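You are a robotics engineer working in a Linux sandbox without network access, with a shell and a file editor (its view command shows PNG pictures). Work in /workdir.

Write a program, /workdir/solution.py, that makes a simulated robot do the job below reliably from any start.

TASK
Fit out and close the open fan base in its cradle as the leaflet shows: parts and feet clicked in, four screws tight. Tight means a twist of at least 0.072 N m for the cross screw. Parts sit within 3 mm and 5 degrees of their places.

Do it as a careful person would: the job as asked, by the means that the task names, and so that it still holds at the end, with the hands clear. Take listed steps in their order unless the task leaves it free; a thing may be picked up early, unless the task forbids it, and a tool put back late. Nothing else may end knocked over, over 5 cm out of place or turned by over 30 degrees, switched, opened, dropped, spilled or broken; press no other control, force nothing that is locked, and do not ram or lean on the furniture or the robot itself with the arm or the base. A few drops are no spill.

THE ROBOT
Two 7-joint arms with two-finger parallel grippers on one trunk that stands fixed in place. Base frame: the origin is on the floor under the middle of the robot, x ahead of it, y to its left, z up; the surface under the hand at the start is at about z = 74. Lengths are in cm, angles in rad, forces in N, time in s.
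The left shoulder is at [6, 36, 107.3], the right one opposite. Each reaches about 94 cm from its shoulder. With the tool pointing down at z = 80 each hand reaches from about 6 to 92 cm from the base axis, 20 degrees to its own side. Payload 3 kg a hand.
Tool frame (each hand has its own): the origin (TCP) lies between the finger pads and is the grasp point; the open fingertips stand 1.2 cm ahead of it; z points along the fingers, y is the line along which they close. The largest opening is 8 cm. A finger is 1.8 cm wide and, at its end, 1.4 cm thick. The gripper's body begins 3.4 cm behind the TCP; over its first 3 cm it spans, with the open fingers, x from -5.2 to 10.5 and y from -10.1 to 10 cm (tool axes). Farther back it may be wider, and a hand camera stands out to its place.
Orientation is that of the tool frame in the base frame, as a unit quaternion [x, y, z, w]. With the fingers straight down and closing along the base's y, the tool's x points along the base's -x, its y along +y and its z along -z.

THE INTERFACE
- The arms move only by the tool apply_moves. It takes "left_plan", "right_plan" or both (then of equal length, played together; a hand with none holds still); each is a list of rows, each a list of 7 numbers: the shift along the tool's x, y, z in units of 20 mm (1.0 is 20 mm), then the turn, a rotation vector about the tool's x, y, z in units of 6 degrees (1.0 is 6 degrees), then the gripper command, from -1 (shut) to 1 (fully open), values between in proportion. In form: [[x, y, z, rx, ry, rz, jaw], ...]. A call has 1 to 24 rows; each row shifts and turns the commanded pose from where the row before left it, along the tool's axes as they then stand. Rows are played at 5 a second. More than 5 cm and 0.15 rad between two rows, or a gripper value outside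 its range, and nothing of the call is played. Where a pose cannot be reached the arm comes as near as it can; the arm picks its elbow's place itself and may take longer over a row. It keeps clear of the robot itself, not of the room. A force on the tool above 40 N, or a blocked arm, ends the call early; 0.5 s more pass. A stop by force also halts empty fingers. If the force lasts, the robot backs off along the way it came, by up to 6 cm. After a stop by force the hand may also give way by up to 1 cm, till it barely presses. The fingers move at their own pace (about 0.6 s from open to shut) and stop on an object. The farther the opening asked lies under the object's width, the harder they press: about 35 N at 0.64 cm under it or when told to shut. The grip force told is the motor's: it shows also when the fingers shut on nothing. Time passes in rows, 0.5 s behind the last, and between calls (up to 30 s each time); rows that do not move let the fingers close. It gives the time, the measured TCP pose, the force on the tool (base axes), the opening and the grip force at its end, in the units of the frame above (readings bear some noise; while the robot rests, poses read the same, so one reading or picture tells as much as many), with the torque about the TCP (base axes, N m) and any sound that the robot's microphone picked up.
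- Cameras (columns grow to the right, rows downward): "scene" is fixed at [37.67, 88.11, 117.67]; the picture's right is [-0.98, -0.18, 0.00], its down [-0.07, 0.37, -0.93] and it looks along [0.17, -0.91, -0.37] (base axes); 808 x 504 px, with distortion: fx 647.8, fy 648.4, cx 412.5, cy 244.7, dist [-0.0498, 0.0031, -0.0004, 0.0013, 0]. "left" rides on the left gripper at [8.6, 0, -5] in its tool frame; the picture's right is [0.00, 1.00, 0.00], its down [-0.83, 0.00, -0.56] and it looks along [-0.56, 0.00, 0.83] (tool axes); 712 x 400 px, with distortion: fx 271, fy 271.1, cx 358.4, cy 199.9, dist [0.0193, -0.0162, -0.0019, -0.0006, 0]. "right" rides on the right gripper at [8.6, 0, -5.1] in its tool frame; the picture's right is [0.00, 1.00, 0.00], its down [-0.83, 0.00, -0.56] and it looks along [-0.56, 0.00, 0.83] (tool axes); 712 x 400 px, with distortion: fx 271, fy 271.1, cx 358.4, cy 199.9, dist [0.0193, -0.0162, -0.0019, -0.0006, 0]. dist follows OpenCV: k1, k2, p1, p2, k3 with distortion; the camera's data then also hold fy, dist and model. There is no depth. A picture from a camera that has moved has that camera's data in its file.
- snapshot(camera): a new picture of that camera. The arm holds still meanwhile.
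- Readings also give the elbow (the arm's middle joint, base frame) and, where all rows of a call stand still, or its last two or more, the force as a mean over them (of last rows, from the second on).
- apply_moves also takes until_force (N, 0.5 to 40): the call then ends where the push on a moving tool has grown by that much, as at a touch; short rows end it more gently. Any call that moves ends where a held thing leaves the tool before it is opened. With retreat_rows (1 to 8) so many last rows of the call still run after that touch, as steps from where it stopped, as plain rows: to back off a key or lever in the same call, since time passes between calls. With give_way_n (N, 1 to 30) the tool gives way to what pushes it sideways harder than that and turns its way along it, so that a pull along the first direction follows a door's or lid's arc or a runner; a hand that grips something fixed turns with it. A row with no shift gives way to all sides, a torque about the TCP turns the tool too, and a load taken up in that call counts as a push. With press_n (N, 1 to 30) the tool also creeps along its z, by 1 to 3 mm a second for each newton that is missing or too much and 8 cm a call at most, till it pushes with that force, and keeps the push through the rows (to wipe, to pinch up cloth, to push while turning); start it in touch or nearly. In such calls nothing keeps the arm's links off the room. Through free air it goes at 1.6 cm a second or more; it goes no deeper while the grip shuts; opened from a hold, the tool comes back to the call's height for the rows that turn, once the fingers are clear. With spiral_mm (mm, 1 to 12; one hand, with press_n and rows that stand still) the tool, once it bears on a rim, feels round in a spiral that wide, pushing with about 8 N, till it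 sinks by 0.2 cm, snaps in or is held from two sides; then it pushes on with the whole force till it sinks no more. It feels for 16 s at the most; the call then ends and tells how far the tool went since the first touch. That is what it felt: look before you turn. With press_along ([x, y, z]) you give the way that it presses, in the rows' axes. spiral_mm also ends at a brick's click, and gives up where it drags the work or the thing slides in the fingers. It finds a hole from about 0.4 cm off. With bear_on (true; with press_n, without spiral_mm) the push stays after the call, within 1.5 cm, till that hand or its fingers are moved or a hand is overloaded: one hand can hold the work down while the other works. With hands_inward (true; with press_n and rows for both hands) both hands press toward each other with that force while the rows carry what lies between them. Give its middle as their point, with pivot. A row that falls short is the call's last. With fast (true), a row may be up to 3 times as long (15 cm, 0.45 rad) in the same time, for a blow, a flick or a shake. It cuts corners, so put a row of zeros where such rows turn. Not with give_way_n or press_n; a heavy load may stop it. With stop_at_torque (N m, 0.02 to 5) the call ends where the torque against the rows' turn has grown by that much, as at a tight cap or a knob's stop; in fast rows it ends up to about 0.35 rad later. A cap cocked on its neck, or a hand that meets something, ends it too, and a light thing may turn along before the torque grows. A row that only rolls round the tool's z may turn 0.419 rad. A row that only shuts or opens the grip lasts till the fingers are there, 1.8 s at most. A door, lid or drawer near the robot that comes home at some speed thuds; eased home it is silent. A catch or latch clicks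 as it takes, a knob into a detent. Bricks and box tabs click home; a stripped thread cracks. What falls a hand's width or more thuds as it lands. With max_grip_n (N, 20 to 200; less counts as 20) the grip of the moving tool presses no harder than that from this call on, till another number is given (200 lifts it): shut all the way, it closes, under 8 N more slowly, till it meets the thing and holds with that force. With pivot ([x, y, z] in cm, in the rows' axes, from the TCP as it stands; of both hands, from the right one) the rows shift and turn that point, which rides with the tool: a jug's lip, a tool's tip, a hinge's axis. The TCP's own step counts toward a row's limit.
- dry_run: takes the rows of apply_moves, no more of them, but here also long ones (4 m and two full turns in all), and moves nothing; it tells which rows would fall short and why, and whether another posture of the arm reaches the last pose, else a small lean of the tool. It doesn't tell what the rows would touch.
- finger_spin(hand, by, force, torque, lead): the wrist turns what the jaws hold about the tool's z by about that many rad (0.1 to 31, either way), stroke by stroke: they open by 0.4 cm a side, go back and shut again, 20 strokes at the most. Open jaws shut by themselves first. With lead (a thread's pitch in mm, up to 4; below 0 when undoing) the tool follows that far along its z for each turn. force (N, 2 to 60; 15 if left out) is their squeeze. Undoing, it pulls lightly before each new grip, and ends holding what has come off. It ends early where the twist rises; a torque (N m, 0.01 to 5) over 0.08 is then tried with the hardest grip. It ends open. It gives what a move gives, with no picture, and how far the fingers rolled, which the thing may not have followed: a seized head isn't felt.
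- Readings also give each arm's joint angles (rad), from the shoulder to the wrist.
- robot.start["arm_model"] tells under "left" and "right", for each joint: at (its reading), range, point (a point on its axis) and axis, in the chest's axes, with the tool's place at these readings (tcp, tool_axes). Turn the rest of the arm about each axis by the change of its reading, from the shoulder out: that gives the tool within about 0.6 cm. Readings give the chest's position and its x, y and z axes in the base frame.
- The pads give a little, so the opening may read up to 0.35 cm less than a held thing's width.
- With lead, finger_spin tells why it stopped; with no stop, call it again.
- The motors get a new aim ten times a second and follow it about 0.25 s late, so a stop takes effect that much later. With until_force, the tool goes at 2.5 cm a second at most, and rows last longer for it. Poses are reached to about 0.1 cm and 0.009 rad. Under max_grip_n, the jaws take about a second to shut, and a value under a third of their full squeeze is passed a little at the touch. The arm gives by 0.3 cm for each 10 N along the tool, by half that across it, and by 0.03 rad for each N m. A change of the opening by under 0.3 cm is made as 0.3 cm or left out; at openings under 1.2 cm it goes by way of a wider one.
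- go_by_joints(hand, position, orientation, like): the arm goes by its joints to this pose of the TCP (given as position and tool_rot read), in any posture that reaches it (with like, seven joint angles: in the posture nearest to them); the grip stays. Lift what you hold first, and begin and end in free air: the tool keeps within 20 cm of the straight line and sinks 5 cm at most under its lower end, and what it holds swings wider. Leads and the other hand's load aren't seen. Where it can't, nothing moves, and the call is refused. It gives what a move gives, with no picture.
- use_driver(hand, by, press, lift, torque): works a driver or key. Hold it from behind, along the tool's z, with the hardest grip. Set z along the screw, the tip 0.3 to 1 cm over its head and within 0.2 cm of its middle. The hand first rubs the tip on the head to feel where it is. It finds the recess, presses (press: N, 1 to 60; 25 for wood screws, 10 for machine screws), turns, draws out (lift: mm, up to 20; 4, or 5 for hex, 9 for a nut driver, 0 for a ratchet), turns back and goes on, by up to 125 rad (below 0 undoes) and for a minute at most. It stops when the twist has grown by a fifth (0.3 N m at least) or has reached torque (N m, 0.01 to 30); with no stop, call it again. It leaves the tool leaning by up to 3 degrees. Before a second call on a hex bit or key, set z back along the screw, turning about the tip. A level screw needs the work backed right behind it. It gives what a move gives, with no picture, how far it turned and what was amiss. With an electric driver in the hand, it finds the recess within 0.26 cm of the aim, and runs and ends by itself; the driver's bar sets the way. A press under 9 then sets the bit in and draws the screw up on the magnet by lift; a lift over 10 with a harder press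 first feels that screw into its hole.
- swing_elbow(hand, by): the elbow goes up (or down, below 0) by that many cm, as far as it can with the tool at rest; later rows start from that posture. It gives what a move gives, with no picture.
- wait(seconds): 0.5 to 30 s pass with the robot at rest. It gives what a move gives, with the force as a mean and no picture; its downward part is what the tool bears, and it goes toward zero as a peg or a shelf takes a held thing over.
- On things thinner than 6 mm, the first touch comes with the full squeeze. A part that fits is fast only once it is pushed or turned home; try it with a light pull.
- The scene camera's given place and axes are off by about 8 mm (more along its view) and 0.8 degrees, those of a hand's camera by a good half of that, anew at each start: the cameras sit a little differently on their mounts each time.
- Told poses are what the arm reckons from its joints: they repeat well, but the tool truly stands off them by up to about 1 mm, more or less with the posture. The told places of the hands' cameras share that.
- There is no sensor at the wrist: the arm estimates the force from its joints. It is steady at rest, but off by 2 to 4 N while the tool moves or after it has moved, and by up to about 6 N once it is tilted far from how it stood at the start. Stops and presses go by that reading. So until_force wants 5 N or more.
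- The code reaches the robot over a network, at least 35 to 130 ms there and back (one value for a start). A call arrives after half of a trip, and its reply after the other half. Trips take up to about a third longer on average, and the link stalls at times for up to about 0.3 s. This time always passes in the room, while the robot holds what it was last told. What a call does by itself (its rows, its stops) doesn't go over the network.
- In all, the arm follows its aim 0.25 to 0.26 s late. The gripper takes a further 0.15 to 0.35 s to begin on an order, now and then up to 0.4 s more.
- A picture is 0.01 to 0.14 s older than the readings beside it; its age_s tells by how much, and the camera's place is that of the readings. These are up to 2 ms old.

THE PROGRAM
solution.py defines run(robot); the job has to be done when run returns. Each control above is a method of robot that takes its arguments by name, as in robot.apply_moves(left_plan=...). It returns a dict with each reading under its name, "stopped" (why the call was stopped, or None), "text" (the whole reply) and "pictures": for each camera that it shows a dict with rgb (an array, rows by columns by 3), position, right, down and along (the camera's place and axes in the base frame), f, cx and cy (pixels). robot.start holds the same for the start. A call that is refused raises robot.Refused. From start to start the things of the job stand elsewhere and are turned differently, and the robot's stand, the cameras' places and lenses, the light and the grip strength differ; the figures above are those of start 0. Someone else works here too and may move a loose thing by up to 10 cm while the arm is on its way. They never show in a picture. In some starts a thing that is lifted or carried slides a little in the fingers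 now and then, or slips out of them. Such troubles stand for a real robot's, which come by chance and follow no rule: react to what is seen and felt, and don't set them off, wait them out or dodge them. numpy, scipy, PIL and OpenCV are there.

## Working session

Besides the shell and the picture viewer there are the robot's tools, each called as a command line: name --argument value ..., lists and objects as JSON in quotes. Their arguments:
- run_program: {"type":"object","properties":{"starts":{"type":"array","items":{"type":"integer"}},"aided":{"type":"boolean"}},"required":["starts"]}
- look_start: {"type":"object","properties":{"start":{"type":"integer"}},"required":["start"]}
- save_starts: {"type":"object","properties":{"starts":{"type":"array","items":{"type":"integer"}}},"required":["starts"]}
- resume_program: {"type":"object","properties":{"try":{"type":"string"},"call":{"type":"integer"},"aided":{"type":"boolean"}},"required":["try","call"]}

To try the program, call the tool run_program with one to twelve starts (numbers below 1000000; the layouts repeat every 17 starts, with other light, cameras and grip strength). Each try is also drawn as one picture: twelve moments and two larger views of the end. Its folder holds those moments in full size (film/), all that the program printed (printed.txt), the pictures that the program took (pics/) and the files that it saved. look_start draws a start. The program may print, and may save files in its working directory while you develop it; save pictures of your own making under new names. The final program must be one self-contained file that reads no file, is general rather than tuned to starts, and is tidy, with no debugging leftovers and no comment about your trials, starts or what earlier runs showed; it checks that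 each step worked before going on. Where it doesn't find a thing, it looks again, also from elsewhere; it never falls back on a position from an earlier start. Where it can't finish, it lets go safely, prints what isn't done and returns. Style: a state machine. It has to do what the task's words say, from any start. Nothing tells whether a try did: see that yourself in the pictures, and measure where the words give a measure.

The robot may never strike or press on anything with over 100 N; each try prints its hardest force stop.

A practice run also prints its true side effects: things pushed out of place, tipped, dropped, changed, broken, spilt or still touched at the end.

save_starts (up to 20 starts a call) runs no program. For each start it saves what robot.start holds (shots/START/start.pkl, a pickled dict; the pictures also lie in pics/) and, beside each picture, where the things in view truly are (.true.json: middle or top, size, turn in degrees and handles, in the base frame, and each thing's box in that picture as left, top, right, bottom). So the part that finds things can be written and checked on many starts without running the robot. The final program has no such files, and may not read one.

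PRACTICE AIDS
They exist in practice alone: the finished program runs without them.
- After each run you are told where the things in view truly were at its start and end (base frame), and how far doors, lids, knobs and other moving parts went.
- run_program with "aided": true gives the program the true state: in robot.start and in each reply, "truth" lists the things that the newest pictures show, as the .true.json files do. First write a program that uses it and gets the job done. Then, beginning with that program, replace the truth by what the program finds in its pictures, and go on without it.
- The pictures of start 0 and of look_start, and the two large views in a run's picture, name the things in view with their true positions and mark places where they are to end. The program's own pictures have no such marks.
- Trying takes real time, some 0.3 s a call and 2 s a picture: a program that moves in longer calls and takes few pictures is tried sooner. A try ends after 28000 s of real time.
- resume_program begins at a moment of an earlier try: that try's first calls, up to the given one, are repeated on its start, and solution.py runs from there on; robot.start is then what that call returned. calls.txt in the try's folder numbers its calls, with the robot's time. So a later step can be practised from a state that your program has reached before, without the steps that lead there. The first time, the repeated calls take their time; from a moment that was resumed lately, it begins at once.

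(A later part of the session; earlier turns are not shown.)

```bash
cd /workdir/dev/src; cat 20_see.py 22_spots.py 24_fit.py 26_find.py
```

```text
# ---------------------------------------------------------------------------------- seeing

CAMERA = Pose((8.62, 0, -5.05), rot('YZ', -34.22, 90))       # in its hand's frame; axes: right, down, along


def ramp(value, zero, one):
    return np.clip((value - zero) / (one - zero), 0, 1)


def blurred(image, sigma):
    return cv2.GaussianBlur(image, (0, 0), sigma)


def hues(image):
    """Two measures of colour that do not depend on brightness: green over red, green over blue."""
    logs = np.log(image + 4)
    return logs[..., 1] - logs[..., 0], logs[..., 1] - logs[..., 2]


def sample(image, pixels, outside=0.0):
    flat = np.asarray(pixels, np.float32).reshape(-1, 2)
    padded = np.pad(flat, ((0, 256 - len(flat) % 256), (0, 0))).reshape(-1, 256, 2)
    values = cv2.remap(image, padded, None, cv2.INTER_LINEAR, borderValue=(outside,) * 4)
    return values.reshape(-1, *image.shape[2:])[:len(flat)].reshape(np.shape(pixels)[:-1] + image.shape[2:])


class View:
    """A picture from a hand's camera, balanced so that the green bench has its usual colour."""
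    BENCH = np.array([75, 90, 70], np.float32)

    def __init__(self, picture, arm):
        self.arm, self.width = arm, arm.width
        axes = np.column_stack([picture['right'], picture['down'], picture['along']])
        self.told = Pose(picture['position'] - arm.skew, Rotation.from_matrix(axes).as_matrix())
        self.tool = self.told @ CAMERA.inv()
        self.focal = np.array([picture['f'], picture.get('fy', picture['f'])])
        self.centre = np.array([picture['cx'], picture['cy']])
        self.dist = np.array(picture.get('dist', np.zeros(5)), float)
        raw = np.asarray(picture['rgb'], np.float32)
        small = cv2.resize(raw, None, fx=0.125, fy=0.125, interpolation=cv2.INTER_AREA)
        over_red, over_blue = hues(small)
        bench = small[(over_red > 0.1) & (over_blue > 0.08)]
        if len(bench) > 300:
            arm.gain = self.BENCH / np.median(bench, axis=0)
        self.image = raw * arm.gain
        self.size = np.array(raw.shape[1::-1])
        self.ground = None
        self.cache = {}

    @property
    def camera(self):
        return self.told @ self.arm.mount

    def in_frame(self, frame):
        """The same picture, placed in another frame."""
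        twin = copy.copy(self)
        twin.told, twin.tool, twin.ground = frame.inv() @ self.told, frame.inv() @ self.tool, None
        return twin

    def project(self, points):
        c = self.camera.inv()(points)
        depth = np.maximum(c[..., 2], 0.01)
        x, y = c[..., 0] / depth, c[..., 1] / depth
        k1, k2, p1, p2, k3 = self.dist
        r2 = np.minimum(x * x + y * y, 2.8)
        bulge = 1 + r2 * (k1 + r2 * (k2 + r2 * k3)) + np.clip(2 * p1 * y + 2 * p2 * x, -0.05, 0.05)
        return np.stack([x * bulge + p2 * r2, y * bulge + p1 * r2], -1) * self.focal + self.centre

    def scale(self, point):
        """Pixels to the cm at a point."""
        return self.focal[0] / max(self.camera.inv()(point)[2], 1)

    def cached(self, key, make):
        if key not in self.cache:
            self.cache[key] = make()
        return self.cache[key]

    def tint(self, name):
        """For each pixel, from 0 to 1, how well it has the named colour."""
        def make():
            image = blurred(self.image, 1.2)
            (u, v), light = hues(image), image.mean(-1)
            return {'green': lambda: ramp(u, 0.05, 0.12) * ramp(v, 0.08, 0.16),
                    'brown': lambda: ramp(u, -0.1, -0.2) * ramp(v, 0.12, 0.2) * ramp(v, 0.65, 0.5),
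                    'red': lambda: ramp(u, -0.35, -0.55) * ramp(v, 0.35, 0.2),
                    'yellow': lambda: ramp(v, 0.5, 0.8) * ramp(u, 0.12, 0.02) * ramp(u, -0.5, -0.35),
                    'grey': lambda: ramp(u + v, 0.3, 0.18) * ramp(u, -0.2, -0.1) * ramp(np.abs(v - 0.05), 0.25, 0.17),
                    'black': lambda: self.tint('grey') * ramp(light, 100, 70),
                    'pale': lambda: ramp(u, 0.11, 0.04) * ramp(u, -0.18, -0.1) * ramp(v, 0.38, 0.28) * ramp(light, 55, 80),
                    'glint': lambda: ramp(blurred(self.tint('grey'), 3), 0.02, 0.3) * 1.5 * (
                        blurred(np.linalg.norm(self.grain(0), axis=-1), 3.5) - np.linalg.norm(self.grain(3.5), axis=-1)),
                    }[name]().astype(np.float32)
        return self.cached(name, make)

    @property
    def slopes(self):
        """The slopes of the colours along the rows and the columns; hue counts more than brightness."""
        def make():
            logs = np.sqrt(blurred(self.image, 0.8) + 10)
            logs = logs + 2 * blurred(logs - logs.mean(-1, keepdims=True), 0.6)
            return [cv2.Sobel(logs, cv2.CV_32F, *order, scale=1 / 8) for order in ((1, 0), (0, 1))]
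        return self.cached('slopes', make)

    @property
    def noise(self):
        """The squared slope from which on an edge is believed."""
        return self.cached('noise', lambda: 0.004 + 3 * float(np.median(sum(dot(s, s) for s in self.slopes)[::3, ::3])))

    def grain(self, blur):
        """For each pixel the direction of its edge, as a vector of twice that angle, long if it is clear."""
        def make():
            if blur:
                return blurred(self.grain(0), blur)
            x, y = self.slopes
            xx, yy = dot(x, x), dot(y, y)
            return np.dstack([xx - yy, 2 * dot(x, y)]) / (xx + yy + self.noise)[..., None]
        return self.cached(('grain', blur), make)

    def cover(self, solids, grow):
        """A mask that is 0 where convex solids stand in the picture, widened by some pixels."""
        mask = np.ones(self.size[::-1], np.float32)
        for points in solids:
            pixels = np.clip(self.project(points), -5000, 5000)
            cv2.fillConvexPoly(mask, cv2.convexHull(np.round(pixels).astype(np.int32)), 0)
        return cv2.erode(mask, np.ones((2 * grow + 1,) * 2, np.uint8), borderValue=0)

    @property
    def clear(self):
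        """A mask of the pixels that the hand's own fingers leave free."""
        def make():
            pad = lattice([-0.9, 0.9], [0, 1.5], [-0.7, 1.2])
            stem = np.vstack([lattice([-0.9, 0.9], [0.9, 1.6], [-0.6]), lattice([-1.1, 1.1], [1.7, 2.9], [-3.4])])
            return self.cover([self.tool((part + [0, self.width / 2, 0]) * [1, side, 1])
                               for part in (pad, stem) for side in (1, -1)], 4)
        return self.cached('clear', make)

    def sees(self, points):
        pixels = self.project(points)
        inside = np.all((pixels > 4) & (pixels < self.size - 5), axis=-1)
        between = np.abs(self.tool.inv()(points)[..., 1]) < self.width / 2 - 0.05
        return (sample(self.clear, pixels) > 0.99) | (inside & between)

    def shows(self, points):
        """Like sees, but what stands on the bench hides points too."""
        if self.ground is None:
            return self.sees(points)
        sight = points[..., None, :] + unit(self.camera.p - points)[..., None, :] * span(0.8, 9, 0.6)[:, None]
        return self.sees(points) & (self.ground.gap(sight).min(-1) > 0)


def match_colours(views, patches, poses):
    """The (x, y, yaw) at which patches (points, colour) show their colours best, and how well."""
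    R = Rotation.from_euler('Z', poses[:, 2:], degrees=True).as_matrix()
    score = np.zeros(len(poses))
    for points, colour in patches:
        placed = points @ R.transpose(0, 2, 1) + (poses * [1, 1, 0])[:, None]
        hits, seen = 0, 0.2 * len(points)
        for view in views:
            pixels = view.project(placed)
            clear = sample(view.clear, pixels)
            hits, seen = hits + dot(sample(view.tint(colour), pixels), clear), seen + clear.sum(1)
        score += hits / seen / len(patches)
    return poses[score.argmax()], score.max()


def search_colours(views, patches, centre, ranges):
    """match_colours from coarse to fine, within ranges of (x, y, yaw) round a centre."""
    for steps in ((1.5, 1.5, 10), (0.6, 0.6, 3), (0.2, 0.2, 1)):
        poses = centre + lattice(*(span(-r, r, s) for r, s in zip(ranges, steps)))
        (centre, score), ranges = match_colours(views, patches, poses), 1.2 * np.array(steps)
    return Pose.level(*centre), score


def find_cradle(views):
    patches = [(along_edge(RIM, 2.5, -0.6), 'pale'),
               (np.vstack([along_edge(BOARD, 2.5, -0.6), along_edge(HOLDER, 2.5, -0.6)]), 'brown'),
               (np.vstack([along_edge(BOARD, 2.5, 1.0), along_edge(HOLDER, 2.5, 1.0)]), 'green')]
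    return search_colours(views, patches, np.array([60.0, 0, 0]), (18, 27, 30))



# Round marks: the colour channel that shows them best, the patch's half size, the mark's radius,
# whether it is light or dark, and how far under the surface it shows.
SPOTS = {'boss': (0, 0.4, 0.22, -1, 0), 'dot': (2, 0.6, 0.35, 1, 0),
         'hole': (0, 0.48, 0.22, -1, 0.12), 'eye': (0, 0.48, 0.26, -1, 0.08)}


def find_spot(view, kind, frame, point, radius):
    """Where a round mark is that lies flat in a frame near a point, or None."""
    channel, half, size, light, depth = SPOTS[kind]
    cell = 0.04
    n, m = round(half / cell), round((half + radius) / cell)
    distance = np.hypot(*np.mgrid[-n:n + 1, -n:n + 1]) * cell
    blur = max(0.08, 1.5 / view.scale(frame(point)))
    template = light * np.clip((size - distance) / blur + 0.5, 0, 1)
    steps = np.arange(-m, m + 1) * cell
    patch = sample(view.image, view.project(frame(point + lattice(steps, steps, [-depth]))))[:, channel]
    match = cv2.matchTemplate(patch.reshape(len(steps), -1), template.astype(np.float32), cv2.TM_CCOEFF_NORMED)
    i, j = np.unravel_index(match.argmax(), match.shape)
    if match[i, j] < (0.62 if kind == 'eye' else 0.75) or min(i, j) == 0 or max(i, j) == len(match) - 1:
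        return None
    fine = [(a - c) / (2 * (a - 2 * b + c) - 1e-9) for a, b, c in (match[i - 1:i + 2, j], match[i, j - 1:j + 2])]
    found = point + np.r_[steps[[i + n, j + n]] + cell * np.array(fine), 0]
    return frame(found) if view.sees(frame(found + ring(half, 0, 6))).all() else None


def find_spots(views, kind, frame, points, radius):
    """(view, points, pixels) for each view that shows some of the marks."""
    sightings = []
    for view in views:
        pairs = [(p, find_spot(view, kind, frame, p, radius)) for p in points[view.sees(frame(points))]]
        pairs = [(p, view.project(found)) for p, found in pairs if found is not None]
        if pairs:
            sightings.append((view, *map(np.array, zip(*pairs))))
    return sightings


def misses(sightings, frame):
    return np.vstack([np.zeros((0, 2))] + [v.project(frame(points)) - pixels for v, points, pixels in sightings])


def solve(errors, doubts):
    """Robust least squares for corrections of about the size of the doubts. Also counts the good marks."""
    fit = least_squares(lambda x: np.r_[errors(x * doubts).ravel(), 0.2 * x], np.zeros(len(doubts)),
                        loss='soft_l1', f_scale=0.4, xtol=1e-4, ftol=1e-5)
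    return fit.x * doubts, np.sum(np.linalg.norm(errors(fit.x * doubts), axis=1) < 1.2)


def slid(frame, x, y, turn):
    return frame.moved((x, y, 0), (0, 0, turn))


def calibrate(arm, views, cradle):
    """Finds how the hand's camera sits on its mount, together with the cradle's and the base's place."""
    base = cradle
    for radius in (2.0, 0.7, 0.3):
        fixed = (find_spots(views, 'dot', cradle, DOTS, radius)
                 + find_spots(views, 'hole', cradle, np.vstack([SCREW_RACK, FOOT_RACK]), radius))
        bosses, mount = find_spots(views, 'boss', base, BOSSES, radius), arm.mount

        def errors(x):
            arm.mount = mount.moved(x[:3], x[3:6])
            return np.vstack([misses(fixed, slid(cradle, *x[6:9])), misses(bosses, slid(base, *x[9:]))])
        x, good = solve(errors, np.r_[[0.5] * 3, [0.01] * 3, [1, 1, 0.05] * 2])
        cradle, base = slid(cradle, *x[6:9]), slid(base, *x[9:])
    return cradle, base, good


def agreement(view, pixels, normals, blur):
    """From -1 to 1, how well the picture has edges with these normals at these pixels."""
    x, y = normals.T
    return dot(sample(view.grain(blur), pixels), np.c_[x * x - y * y, 2 * x * y])


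def rate(shape, views, pose, shifts=np.zeros((1, 3)), blur=0.0):
    """How well the pictures show the shape at a pose, for each of some shifts of it."""
    total, weight = np.zeros(len(shifts)), 10.0
    for view in views:
        points, normals, weights = shape.outline(view, pose)
        weights = weights * view.shows(points)
        pixels = view.project(points) + (view.project(pose.p + shifts) - view.project(pose.p))[:, None]
        total += agreement(view, pixels, normals, blur) @ weights
        weight += weights.sum()
    return total / weight


def edge_offsets(view, pixels, normals, reach):
    """How far along each normal the strongest edge lies, in pixels, and how clear it is."""
    steps = span(-reach - 1, reach + 1, 0.5)
    slopes = [sample(s, pixels[:, None] + normals[:, None] * steps[:, None]) for s in view.slopes]
    strength = np.sum((slopes[0] * normals[:, :1, None] + slopes[1] * normals[:, 1:, None]) ** 2, axis=-1)
    left, middle, right = strength[:, :-2], strength[:, 1:-1], strength[:, 2:]
    merit = np.sqrt(middle) * (middle > left) * (middle >= right) * np.exp(-1.5 * (steps[1:-1] / reach) ** 2)
    best = np.arange(len(pixels)), merit.argmax(1)
    fine = (left - right)[best] / (2 * np.minimum((left - 2 * middle + right)[best], -1e-12))
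    clear = middle[best] / (middle[best] + view.noise) * (merit[best] > 0)
    return steps[1:-1][best[1]] + np.clip(fine, -1, 1) * (steps[1] - steps[0]), clear


def refine(shape, views, pose, doubts, prior=None, reaches=(4, 4, 3, 2, 2, 1.5)):
    """Draws the shape's outline onto the pictures' edges. Doubts say how far it may leave the prior pose."""
    prior, doubts = prior or pose, np.array(doubts, float) * np.r_[1, 1, 1, np.radians([1, 1, 1])]
    for reach in reaches:
        rows, gaps, trust = [], [], []
        for view in views:
            points, normals, weights = shape.outline(view, pose)
            pixels = view.project(points)
            offsets, clear = edge_offsets(view, pixels, normals, reach)
            pull = np.column_stack([dot(view.project(points + e) - pixels, normals) for e in np.eye(3) / 100]) * 100
            rows.append(np.c_[pull, np.cross(points - pose.p, pull)])
            gaps.append(offsets)
            trust.append(weights * clear * view.shows(points) / 5)
        rows, gaps, trust = map(np.concatenate, (rows, gaps, trust))
        back = np.r_[prior.p - pose.p, Rotation.from_matrix(prior.R @ pose.R.T).as_rotvec()]
        step = np.zeros(6)
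        for scale in (reach, reach / 2, reach / 3):
            w = trust / (1 + ((gaps - rows @ step) / scale) ** 2)
            step = np.linalg.solve(rows.T @ (rows * w[:, None]) + np.diag(doubts ** -2),
                                   rows.T @ (w * gaps) + back / doubts ** 2)
        pose = pose.moved(step[:3], step[3:])
    return pose


# Scores of a sighting: beyond doubt even from afar, good enough from close by, worth a closer look.
SURE, SEEN, MAYBE = 0.56, 0.42, 0.2


class Thing:
    """A loose thing: its shape, where it was last seen, and how sure that sighting was."""

    def __init__(self, shape, pose, score=1.0):
        self.shape, self.pose, self.score = shape, pose, score

    @property
    def solids(self):
        return [self.pose(piece) for piece in self.shape.pieces]

    def covers(self, point, margin):
        hulls = (cv2.convexHull(np.float32(solid[:, :2])) for solid in self.solids)
        return any(cv2.pointPolygonTest(hull, tuple(point[:2]), True) > -margin for hull in hulls)


def locate(shape, views, ground, near, radius, others=(), tries=4):
    """The likeliest way in which the shape lies on the ground near a point, where no other thing is."""
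    blur = 1.0 if radius < 1.2 else 2.0
    step = (1.2 + blur) / max(view.scale(near) for view in views)
    spots = near + lattice(*[span(-radius, radius, step)] * 2, [0])
    for other in others:
        spots = spots[(apart(spots, other.pose.p) > 0.7 * other.shape.width) | (apart(spots, near) < step)]
    spots[:, 2] -= ground.gap(spots)
    middle = np.median(spots, axis=0)
    guesses = []
    for R in shape.turns:
        pose = Pose(middle - UP * (shape.corners @ R[2]).min(), R)
        scores = rate(shape, views, pose, spots - middle, blur)
        guesses.append((scores.max(), pose.moved(spots[scores.argmax()] - middle)))
    guesses.sort(key=lambda guess: -guess[0])
    poses = [refine(shape, views, pose, (0.5, 0.5, 0.05, 2, 2, 15))
             for score, pose in guesses[:tries] if score >= 0.6 * guesses[0][0] - 0.01]
    return max((Thing(shape, pose, rate(shape, views, pose)[0]) for pose in poses), key=lambda thing: thing.score)


def identify(shape, views, ground, near, others):
    """locate for close pictures, with an ever wider search while there is doubt."""
    found = []
    for radius in (0.7 + 0.1 * shape.width, 3.0):
        found.append(locate(shape, views, ground, near, radius, others, tries=8))
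        if found[-1].score > SEEN + 0.05:
            break
    return max(found, key=lambda thing: thing.score)


def recheck(shape, views, pose, doubts):
    """The shape near a pose where it is expected; doubts in cm and degrees."""
    shifts = lattice(*(span(-2 * d, 2 * d, 0.1) if d > 0.05 else [0] for d in doubts[:3]))
    start = pose.moved(shifts[rate(shape, views, pose, shifts, 1.0).argmax()])
    pose = refine(shape, views, start, doubts, pose, reaches=(3, 2, 2, 1.5))
    return Thing(shape, pose, rate(shape, views, pose)[0])


def follow_load(load, view, height_known=False):
    """How a thing sits in the fingers now. A slide is believed only where it fits clearly better."""
    frame = Pose(view.tool.p, rot('Z', heading(view.tool.R[:, 1]) - 90))
    shape, views = load.shape, [view.in_frame(frame)]
    hand = views[0].tool
    pitches, rolls = {DRIVER: (span(-90, 90, 1), [0]), SCREW: (span(-12, 12, 4), span(-16, 16, 4)),
                      FOOT: (span(-12, 12, 4), span(-5, 5, 5))}.get(shape, (span(-12, 12, 2), [0]))
    wobble = 0.2 + max(rolls) / 8
    stayed = recheck(shape, views, hand @ load.pose, (0.08, 0.08, 0.01, wobble, 0.3, 0.3))
    shifts = lattice(span(-0.9, 0.9, 0.1), [0], [0] if height_known else span(-0.8, 0.8, 0.1))
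    pads = Pose(hand(PADS if shape is DRIVER else 0.8 * UP))
    guesses = []
    for turn in lattice(pitches, rolls):
        pose = pads @ Pose(R=rot('YX', *turn)) @ pads.inv() @ stayed.pose
        scores = rate(shape, views, pose, shifts, 1.0) - 0.2 * (shape is DRIVER) * dot(shifts, shifts)
        guesses.append((scores.max() - min(np.abs(turn).sum(), 28) / 500, pose.moved(shifts[scores.argmax()])))
    poses = [refine(shape, views, pose, (0.3, 0.05, 0.01 if height_known else 0.3, wobble, 4, 0.3), reaches=(3, 2, 2, 1.5))
             for _, pose in sorted(guesses, key=lambda guess: -guess[0])[:3]]
    slid_to = max((Thing(shape, pose, rate(shape, views, pose)[0]) for pose in poses), key=lambda thing: thing.score)
    end_on = shape is DRIVER and abs(load.pose.R[0, 2]) > 0.5
    best = slid_to if slid_to.score > max(stayed.score + 0.07 + 0.2 * end_on, 0.38) else stayed
    return Thing(shape, hand.inv() @ best.pose, best.score)


class Survey:
    """Several pictures of the bench, searched together for loose things."""
    CELL = 0.3

    def __init__(self, views, cradle, ground, lost):
        self.views, self.lost = views, lost
        xs, ys = np.arange(-26, 26.5, self.CELL), np.arange(-40, 34, self.CELL)
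        self.grid = cradle(lattice(xs, ys, [0])).reshape(len(xs), len(ys), 3)
        self.grid[..., 2] -= ground.gap(self.grid)
        self.layers = []
        for view in views:
            view.ground = ground
        for points in (self.grid + 0.4 * UP, self.grid + 1.2 * UP, self.grid + 2.4 * UP):
            weights = np.array([v.shows(points) * (25 / np.linalg.norm(points - v.camera.p, axis=-1)) ** 3 for v in views])
            self.layers.append(([np.float32(v.project(points)) for v in views], weights / (weights.sum(0) + 0.1)))

    def near_loss(self, points):
        return self.lost is not None and apart(points, self.lost) < 12

    def peaks(self, shape):
        """The places that look like the shape in all pictures, the likeliest first."""
        heat = np.max([sum(np.sqrt(np.maximum(sample(view.tint(shape.cue), p), 0)) * w
                           for view, p, w in zip(self.views, *layer)) ** 2 for layer in self.layers], axis=0)
        heat *= (self.grid[..., 2] < (HOLDER_TOP if shape.small else TABLE) + 0.1) | self.near_loss(self.grid)
        sigma = 0.25 * shape.width / self.CELL
        heat = blurred(np.float32(heat), sigma) - 0.8 * blurred(np.float32(heat), 4 * sigma)
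        top = (heat == cv2.dilate(heat, np.ones((7, 7), np.uint8))) & (heat > 0.12)
        return self.grid[top][np.argsort(-heat[top] * (1 + self.near_loss(self.grid[top])))]

    def find(self, shape, count, ground, others, ruled_out):
        """Candidates for some things of a shape besides the other things, the likeliest first."""
        peaks = [p for p in self.peaks(shape) if not any(thing.covers(p, 0.3) for thing in others)]
        found = []
        for peak in peaks[:count + (16 if shape is SCREW else 10)]:
            if sum(thing.score > SURE for thing in found) >= count:
                break
            views = [v for v in self.views if v.shows(peak + ring(0.3, 0.8, 4)).all()]
            views.sort(key=lambda v: np.linalg.norm(v.camera.p - peak))
            if views and not any(thing.score > SURE and thing.covers(peak, 0.5) for thing in found):
                thing = locate(shape, views[:5], ground, peak, 0.6 + 0.12 * shape.width)
                thing.score -= 0.2 * sum(old.shape is shape and old.covers(thing.pose.p, 0.6) for old in ruled_out)
                found += [thing] if thing.score > MAYBE else []
        found.sort(key=lambda thing: -thing.score - 0.1 * self.near_loss(thing.pose.p))
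        return [thing for i, thing in enumerate(found)
                if not any(other.covers(thing.pose.p, 0.3 if other.shape.small else 0.8) for other in found[:i] + others)]
```

```bash
cd /workdir/dev/src; cat 30_arm.py 40_plan.py
```

```text
# ---------------------------------------------------------------------------------- moving

def hand_rot(angles):
    """The tool's axes for (yaw, pitch, roll). All zero: fingers down, camera toward the robot.

    A positive pitch lowers the camera's side of the hand.
    """
    turn = Rotation.from_euler('ZYX', np.asarray(angles, float) * [1, -1, 1], degrees=True)
    return turn.as_matrix() * [-1, 1, -1]


def hand_angles(R, near_yaw):
    a = Rotation.from_matrix(R * [-1, 1, -1]).as_euler('ZYX', degrees=True) * [1, -1, 1]
    a[..., 0] = near_yaw + wrap(a[..., 0] - near_yaw)
    return a


def finger_points(width):
    """Points on the fingers' outside, in the tool frame."""
    across = span(-0.9, 0.9, 0.6)
    one = np.vstack([lattice(across, span(0, 1.45, 0.5), [1.2]), lattice([-0.9, 0.9], [0, 1.5], [0.4, -0.6]),
                     lattice([-1, 0, 1], [2.1], [-1.6]), lattice([-1, 0, 1], [2.7], [-2.8])]) + [0, width / 2, 0]
    return np.vstack([one, one * [1, -1, 1]])


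PADS = np.array([0, 0, 0.3])                                       # the middle between the pads
STROKE = 264                                                       # how far the wrist turns a screw at one go
HAND_POINTS = np.vstack([
    lattice([-1.8, 0, 1.8], span(-10.1, 10.1, 1.5), [-3.4]),       # palm
    lattice([-3.2, 3.2], span(-10.1, 10.1, 3), [-8]),
    lattice([-3.4, -5.3], [-2, 0, 2], [-4.4]),                     # box behind the palm
    lattice([4, 6.5], [-2.3, 0, 2.3], [-5]),                       # camera on its bracket
    lattice([8.5, 10.5], [-2.3, 0, 2.3], [-3.5]),
    lattice([11.8], [-2.3, 2.3], [-5.6]),
    ring(4.6, -12, 8), ring(6, -18, 8), ring(6, -26, 8)])          # wrist


class Ground:
    """Heights of all that stands on the bench, on a grid round the cradle."""
    CELL = 0.1
    CORNER = np.array([-45.0, -75.0])
    SIZE = (950, 1350)
    MARGINS = (0.1, 0.5, 1.2)

    def __init__(self, cradle, closed=False, solids=()):
        self.to_cradle = cradle.inv()
        heights = np.full(self.SIZE, TABLE, np.float32)
        x = self.CORNER[0] + self.CELL * np.arange(self.SIZE[0])[:, None]
        y = self.CORNER[1] + self.CELL * np.arange(self.SIZE[1])[None, :]
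        for edge, low, high in LEAFLETS:
            heights += np.clip((x - edge) * 1.5, 0, 28) * ((low < y) & (y < high))
        self.paint(heights, FIXTURES + [PLATE_EDGE + PLATE_TOP * UP if closed else HOLLOW])
        solids = sorted(map(self.to_cradle, solids), key=lambda points: points[:, 2].max())
        heights = np.maximum(heights, self.paint(np.zeros_like(heights), solids))
        sizes = [2 * round(m / self.CELL) + 1 for m in self.MARGINS]
        self.maps = [cv2.dilate(heights, cv2.getStructuringElement(cv2.MORPH_ELLIPSE, (n, n))) for n in sizes]

    def paint(self, heights, solids):
        for points in solids:
            hull = cv2.convexHull(np.round((points[:, 1::-1] - self.CORNER[::-1]) / self.CELL).astype(np.int32))
            cv2.fillConvexPoly(heights, hull, float(points[:, 2].max()))
        return heights

    def gap(self, points, margin=0):
        """How high the points are above what is under them, widened by one of the MARGINS."""
        cell = np.round((self.to_cradle(points)[..., :2] - self.CORNER) / self.CELL).astype(int)
        cell = np.clip(cell, 0, np.array(self.SIZE) - 1)
        return points[..., 2] - self.maps[margin][cell[..., 0], cell[..., 1]]

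    def clearance(self, points, pos, R, margin):
        return self.gap(points @ np.swapaxes(R, -1, -2) + pos[..., None, :], margin).min(-1)

    def room(self, pos, angles, width, margin=0):
        """Free height under a hand; its body is given a wider berth than its fingers."""
        R = hand_rot(angles)
        return np.minimum(self.clearance(finger_points(width), pos, R, margin),
                          self.clearance(HAND_POINTS, pos, R, min(margin + 1, 2)) - 0.2)


class Arm:
    """One arm. It keeps the commanded pose, since the robot takes steps from that."""
    UPPER, FORE, WRIST, FLANGE = 32.66, 39.28, 8.8, 20.7
    REACH = 71.0

    def __init__(self, robot, side):
        self.robot, self.side = robot, side
        self.sign = 1 if side == 'left' else -1
        model = robot.start['arm_model'][side]
        self.shoulder = np.add(robot.start['chest position'], model['point'][0])
        self.twist_range = np.sort(self.sign * np.degrees(model['range'][6]))
        self.reply = robot.start
        self.angles = np.zeros(3)
        self.jaw = 8.0
        self.parked = False
        self.heard = ''                        # the sounds since it last went to touch something
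        self.cradle = None                     # the cradle's place as this arm reckons it
        self.pick = None                       # its last grasp
        self.load = None                       # the thing in the hand, with its pose in the tool frame
        self.mount = Pose()                    # how the camera sits off its told place
        self.gain = np.ones(3, np.float32)     # the camera's colour balance
        self.skew = robot.start['pictures'][side]['position'] - self.tool(CAMERA.p)
        self.sync()

    def read(self, name):
        return np.array(self.reply[f'{self.side}_{name}'], float)

    @property
    def tool(self):
        return Pose(self.read('position'), Rotation.from_quat(self.read('tool_rot')).as_matrix())

    @property
    def width(self):
        return float(self.read('width'))

    def sync(self):
        self.pos, self.angles = self.tool.p, hand_angles(self.tool.R, self.angles[0])

    def posture(self, pos, angles):
        """Spare reach (cm), spare turn of the last joint, wrist bend and wrist centre."""
        R = hand_rot(angles)
        z = R[..., 2]
        flange = pos - self.FLANGE * z
        forearm = unit((flange - self.shoulder) * [1, 1, 0])
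        for _ in range(3):
            back = -unit(forearm - z * dot(forearm, z)[..., None])
            wrist = flange + self.WRIST * back
            line = wrist - self.shoulder
            length = np.linalg.norm(line, axis=-1)
            cosine = (length ** 2 + self.FORE ** 2 - self.UPPER ** 2) / (2 * length * self.FORE)
            slope = np.arcsin(line[..., 2] / length) - np.arccos(np.clip(cosine, -1, 1)) - 0.212
            forearm = unit(line * [1, 1, 0]) * np.cos(slope)[..., None] + UP * np.sin(slope)[..., None]
        rough = np.asarray(angles)[..., 0] - heading(line)
        twist = rough + wrap(np.degrees(np.arctan2(dot(back, R[..., 1]), dot(back, R[..., 0]))) - rough)
        spare = np.minimum(twist - self.twist_range[0], self.twist_range[1] - twist)
        bend = np.degrees(np.arccos(np.clip(dot(forearm, z), -1, 1)))
        downward = dot(unit(np.cross(forearm, z)), unit(np.cross(UP, forearm))) > -0.45
        return np.minimum(self.REACH - length, length - 24), spare, np.where(downward, bend, -bend), wrist

    def reaches(self, pos, angles, spare_turn=8):
        reach, turn, bend, wrist = self.posture(pos, angles)
        return (reach > 0) & (turn > spare_turn) & (bend > 10) & (wrist[..., 2] > TABLE + 11)

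    def unwound(self, pos, angles):
        """The same orientation, with the yaw counted so that the last joint can take it."""
        middle = heading(pos - self.shoulder) + self.twist_range.mean()
        angles = np.array(angles, float)
        angles[..., 0] = middle + wrap(angles[..., 0] - middle)
        return angles

    def placing(self, tip):
        """The pose of the hand that brings the lower tip of its load to a pose."""
        tool = tip @ (self.load.pose @ Pose(self.load.shape.tip)).inv()
        return tool.p, self.unwound(tool.p, hand_angles(tool.R, 0))

    @property
    def tip(self):
        return self.tool(self.load.pose(self.load.shape.tip))

    def tip_is_at(self, height):
        self.load.pose = self.load.pose.moved(self.tool.R[2] * (height - self.tip[2]))

    @property
    def lean(self):
        """The pitch of the hand at which its load stands upright."""
        axis = self.load.pose.R[:, 2]
        return np.degrees(np.arctan2(-axis[0], -axis[2]))

    def play(self, rows, **options):
        """Plays rows of (shift in cm, turn in degrees, opening in cm). True if none was cut short."""
        rows = np.array(rows, float) / [2, 2, 2, 6, 6, 6, 4] - [0, 0, 0, 0, 0, 0, 1]
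        for first in range(0, len(rows), 24):
            plan = {self.side + '_plan': rows[first:first + 24].tolist()}
            self.reply = self.robot.apply_moves(**plan, **options)
            self.heard += ''.join(line for line in self.reply['text'].splitlines() if 'heard' in line)
            if self.load and ('left the tool' in (self.reply['stopped'] or '') or self.width < 0.25):
                self.sync()
                raise Slip(f'the {self.load.shape.name} slipped from the fingers')
            if self.reply['stopped'] or 'out of reach' in self.reply['text']:
                return False
        return True

    def rows(self, path, step=4.5):
        """Rows that lead through the poses (position, angles) of a path."""
        rows, last = [], np.r_[self.pos, self.angles]
        for pos, angles in path:
            goal = np.r_[pos, angles]
            count = max(np.linalg.norm(goal[:3] - last[:3]) / step, np.linalg.norm(goal[3:] - last[3:]) / 8, 1)
            poses = np.linspace(last, goal, int(np.ceil(count)) + 1)
            R = hand_rot(poses[:, 3:])
            shifts = np.einsum('nij,ni->nj', R[:-1], np.diff(poses[:, :3], axis=0))
            turns = Rotation.from_matrix(R[:-1].transpose(0, 2, 1) @ R[1:]).as_rotvec(degrees=True)
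            rows += [[*shift, *turn, self.jaw] for shift, turn in zip(shifts, turns)]
            last = goal
        return rows

    def follow(self, path, step=4.5, opening=0.0):
        """Goes along a path. The fingers take a new opening after its first leg and before its last."""
        rows = self.rows(path, step)
        if opening and opening != self.jaw:
            first, last = len(self.rows(path[:1], step)), len(self.rows(path[:-1], step))
            rows[last:last] = [[0] * 7] * (first + 6 - last)
            rows[first:] = [row[:6] + [opening] for row in rows[first:]]
            self.jaw = opening
        if not self.play(rows):
            self.sync()
            raise Trouble(f"the {self.side} arm stopped: {self.reply['stopped'] or 'out of reach'}")
        self.pos, self.angles = (np.array(v, float) for v in path[-1])

    def go(self, pos, angles=None, step=4.5):
        self.follow([(pos, self.angles if angles is None else angles)], step)

    def rise(self, height, step=4.5):
        """Goes straight up, and takes up the commanded pose anew if pressing has shifted it."""
        self.go(self.pos + height * UP, step=step)
        off = Rotation.from_matrix(self.tool.R.T @ hand_rot(self.angles)).magnitude()
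        if np.linalg.norm(self.tool.p - self.pos) > 0.2 or off > 0.012:
            self.sync()

    def settle(self, pos, angles):
        """Goes to a pose nearby, and mends what the arm misses it by."""
        for _ in range(4):
            self.go(pos, angles, step=1.0)
            off = Rotation.from_matrix(self.tool.R.T @ hand_rot(angles)).magnitude()
            if np.linalg.norm(self.tool.p - pos) < 0.05 and off < 0.004:
                return
            self.sync()

    def touch(self, depth, force=6):
        """Goes down till it meets something, by some depth at most. True if it did."""
        goal, self.heard = self.pos - depth * UP, ''
        self.play(self.rows([(goal, self.angles)], step=0.15), until_force=force)
        self.pos = goal
        if self.reply['stopped']:
            self.sync()
        return bool(self.reply['stopped'])

    def press(self, force, count, turn=(0, 0, 0), **options):
        """Presses straight down through some rows that may turn the tool."""
        self.play([[0, 0, 0, *turn, self.jaw]] * count, press_n=force, press_along=(-self.tool.R[2]).tolist(), **options)
        self.sync()

    @property
    def clicked(self):
        return 'snap' in self.heard or 'click' in self.heard

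    def push_home(self):
        """Presses the load into its seat and eases off again."""
        for force in (26, 30):
            self.press(force, 8)
            if self.clicked:
                break
        self.press(3, 4)

    def roll(self, turn):
        """Turns the upright hand about its own axis, clockwise as seen from above. True if it got there."""
        steps = np.diff(span(0, turn, 22.1))
        self.angles = self.angles - [turn / 2, 0, 0]
        if not len(steps) or self.play([[0, 0, 0, 0, 0, step, self.jaw] for step in steps]):
            self.angles = self.angles - [turn / 2, 0, 0]
            return True
        self.sync()
        return False

    def stroke(self, yaw):
        """From a yaw on, turns the screw between the fingertips by one stroke. True if they kept hold of it."""
        if not self.roll(self.angles[0] - yaw):
            return False
        self.grip(0.0)
        held = 0.65 < self.width < 1.0 and self.roll(STROKE)
        self.grip(1.8)
        return held

    def grip(self, *openings):
        """Takes the fingers through some openings, one after the other."""
        self.jaw = openings[-1]
        self.play([[0, 0, 0, 0, 0, 0, opening] for opening in (*openings, self.jaw)])

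    def release(self):
        """Opens the hand a little and lifts it clear. What pops out of its seat at that is pushed home again."""
        spare = 1.2 if self.load.shape is DRIVER else 0.6
        self.load, self.heard = None, ''
        self.grip(max(self.width + spare, 1.4))
        self.rise(3.2, step=1.0)
        if 'pop' in self.heard:
            self.grip(0.0)
            self.touch(3.2)
            self.push_home()
            self.rise(3.2, step=1.0)

    def raise_elbow(self):
        with contextlib.suppress(self.robot.Refused):
            self.reply = self.robot.swing_elbow(hand=self.side, by=30)
            self.sync()

    def route(self, ground, pos, angles, opening, via=()):
        """A path to a pose that arches over what is in the way and stays within reach. A load is kept low."""
        corners = np.array([self.pos, *via, pos], float)
        if self.load:
            corners[:, 2] = corners[:, 2].min()
        lengths = np.r_[0, np.cumsum(np.linalg.norm(np.diff(corners, axis=0), axis=1) + 1e-6)]
        turn = np.subtract(angles, self.angles)
        t = np.linspace(0, 1, int(max(lengths[-1] / (2.5 if self.load else 4), np.linalg.norm(turn) / 7.5)) + 2)
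        points = np.column_stack([np.interp(t * lengths[-1], lengths, c) for c in corners.T])
        points[[0, -1]] = self.pos, pos
        turns = self.angles + t[:, None] * turn
        inner = np.minimum(t, 1 - t)
        if abs(turn[0]) > 40:
            turns[:, 1:] *= np.clip(1 - inner / 0.35, 0, 1)[:, None]
        berth = np.clip(0.25 * lengths[-1] + 0.04 * np.abs(turn).sum(), 0.3, 1.6)
        for _ in range(3):
            needed = np.pad(points[:, 2] + berth - self.headroom(ground, points, turns, opening), 1, mode='edge')
            points[:, 2] = np.max([points[:, 2], needed[:-2], needed[1:-1], needed[2:]], axis=0)
            short = np.maximum(0, -self.posture(points, turns)[0]) * (inner > 0) * (apart(points, self.shoulder) > 50)
            points -= unit((points - self.shoulder) * [1, 1, 0]) * short[:, None]
        return list(zip(points, turns)) + [(pos, angles)]

    def headroom(self, ground, pos, angles, opening):
        free = np.min([ground.room(pos, angles, width, 2) for width in span(self.width, opening or self.width, 3)], axis=0)
        if self.load:
            free = np.minimum(free, ground.clearance(self.load.pose(self.load.shape.points), pos, hand_rot(angles), 2))
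        return free

    def shoot(self):
        return View(self.robot.snapshot(camera=self.side)['pictures'][self.side], self)


# ---------------------------------------------------------------------------------- planning

# Camera stations round the cradle: x, y, height above the bench, the hand's yaw and pitch.
TOURS = {'left': [(-22, 13, 27, 0, -15), (-12, 1, 22, 0, 0), (1, 2, 27, 55, -8),
                  (0, 13, 22, -90, -10), (16, 9, 23, -180, -25), (4, 0, 20, -180, -30)],
         'right': [(-22, -17, 27, 0, -15), (-12, -6, 22, 0, 0), (3, -14, 27, -65, -12),
                   (0, -17, 22, 90, -10), (16, -11, 23, 180, -25), (4, -4, 20, 180, -30)]}

# Where a thing stands in close looks: degrees right and down in the picture, and its distance.
CLOSE_LOOKS = np.array([(0, -23, 12), (30, 2, 14), (-30, 2, 14)], float)


def within_reach(arm, pos, angles):
    """The position, drawn toward the shoulder as far as need be."""
    for _ in range(3):
        pos = pos - unit((pos - arm.shoulder) * [1, 1, 0]) * max(0, -arm.posture(pos, angles)[0])
    return pos


def station(arm, frame, x, y, height, yaw, pitch):
    angles = np.array([frame.yaw + yaw, pitch, 0])
    return within_reach(arm, frame([x, y, TABLE + height]) - hand_rot(angles) @ CAMERA.p, angles), angles


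def sight_line(angles, right, down):
    """The direction in which the camera sees what stands so many degrees off the picture's middle."""
    return hand_rot(angles) @ CAMERA.R @ unit(np.r_[np.tan(np.radians([right, down])), 1])


def plan_looks(arm, ground, point, zoom, avoid_yaws):
    """Hand poses for close looks at a point from several sides: (cost, arm, positions, angles)."""
    angles = lattice(span(-240, 240, 15), [0, -15, -30], [0])
    rays = np.stack([sight_line(angles, right, down) for right, down, _ in CLOSE_LOOKS], axis=1)
    pos = point - rays * CLOSE_LOOKS[:, 2:] * zoom - hand_rot(angles)[:, None] @ CAMERA.p
    cost = np.abs(angles[:, 0] - arm.angles[0]) / 120 - angles[:, 1] / 30 + 1.5 * arm.parked
    for i in range(len(CLOSE_LOOKS)):
        for _ in range(3):
            back = np.maximum(0, 1 - ground.room(pos[:, i], angles, 8, 2)) / -rays[:, i, 2]
            pos[:, i] -= rays[:, i] * back[:, None]
            cost += back / 3
        sight = point - rays[:, i, None] * span(2, 10, 0.5)[:, None]
        cost += 3 * (ground.gap(sight - UP, 1).min(1) < 0)
        cost[~arm.reaches(pos[:, i], angles) | (ground.room(pos[:, i], angles, 8, 2) < 0.5)] = np.inf
    for yaw in avoid_yaws:
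        cost += 6 * (np.abs(wrap(angles[:, 0] - yaw)) < 80)
    best = cost.argmin()
    return cost[best], arm, pos[best], angles[best]



def detour(cradle, start, goal):
    """Corners of a way that keeps a load beside the cradle for as long as it can."""
    start, goal = cradle.inv()([start, goal])
    corners = lattice([-13, 13], [-18, 18, start[1], goal[1]], [start[2]])
    ways = [[]] + [[a] for a in corners] + [[a, b] for a in corners for b in corners]

    def cost(way):
        legs = np.linspace([start, *way], [*way, goal], 40)
        over = np.all(np.abs(legs[..., :2]) < (9.5, 15), axis=-1).mean(0)
        return apart(legs[0], legs[-1]) @ (1 + 3 * over) + 2 * len(way)
    return [cradle(corner) for corner in min(ways, key=cost)]
```

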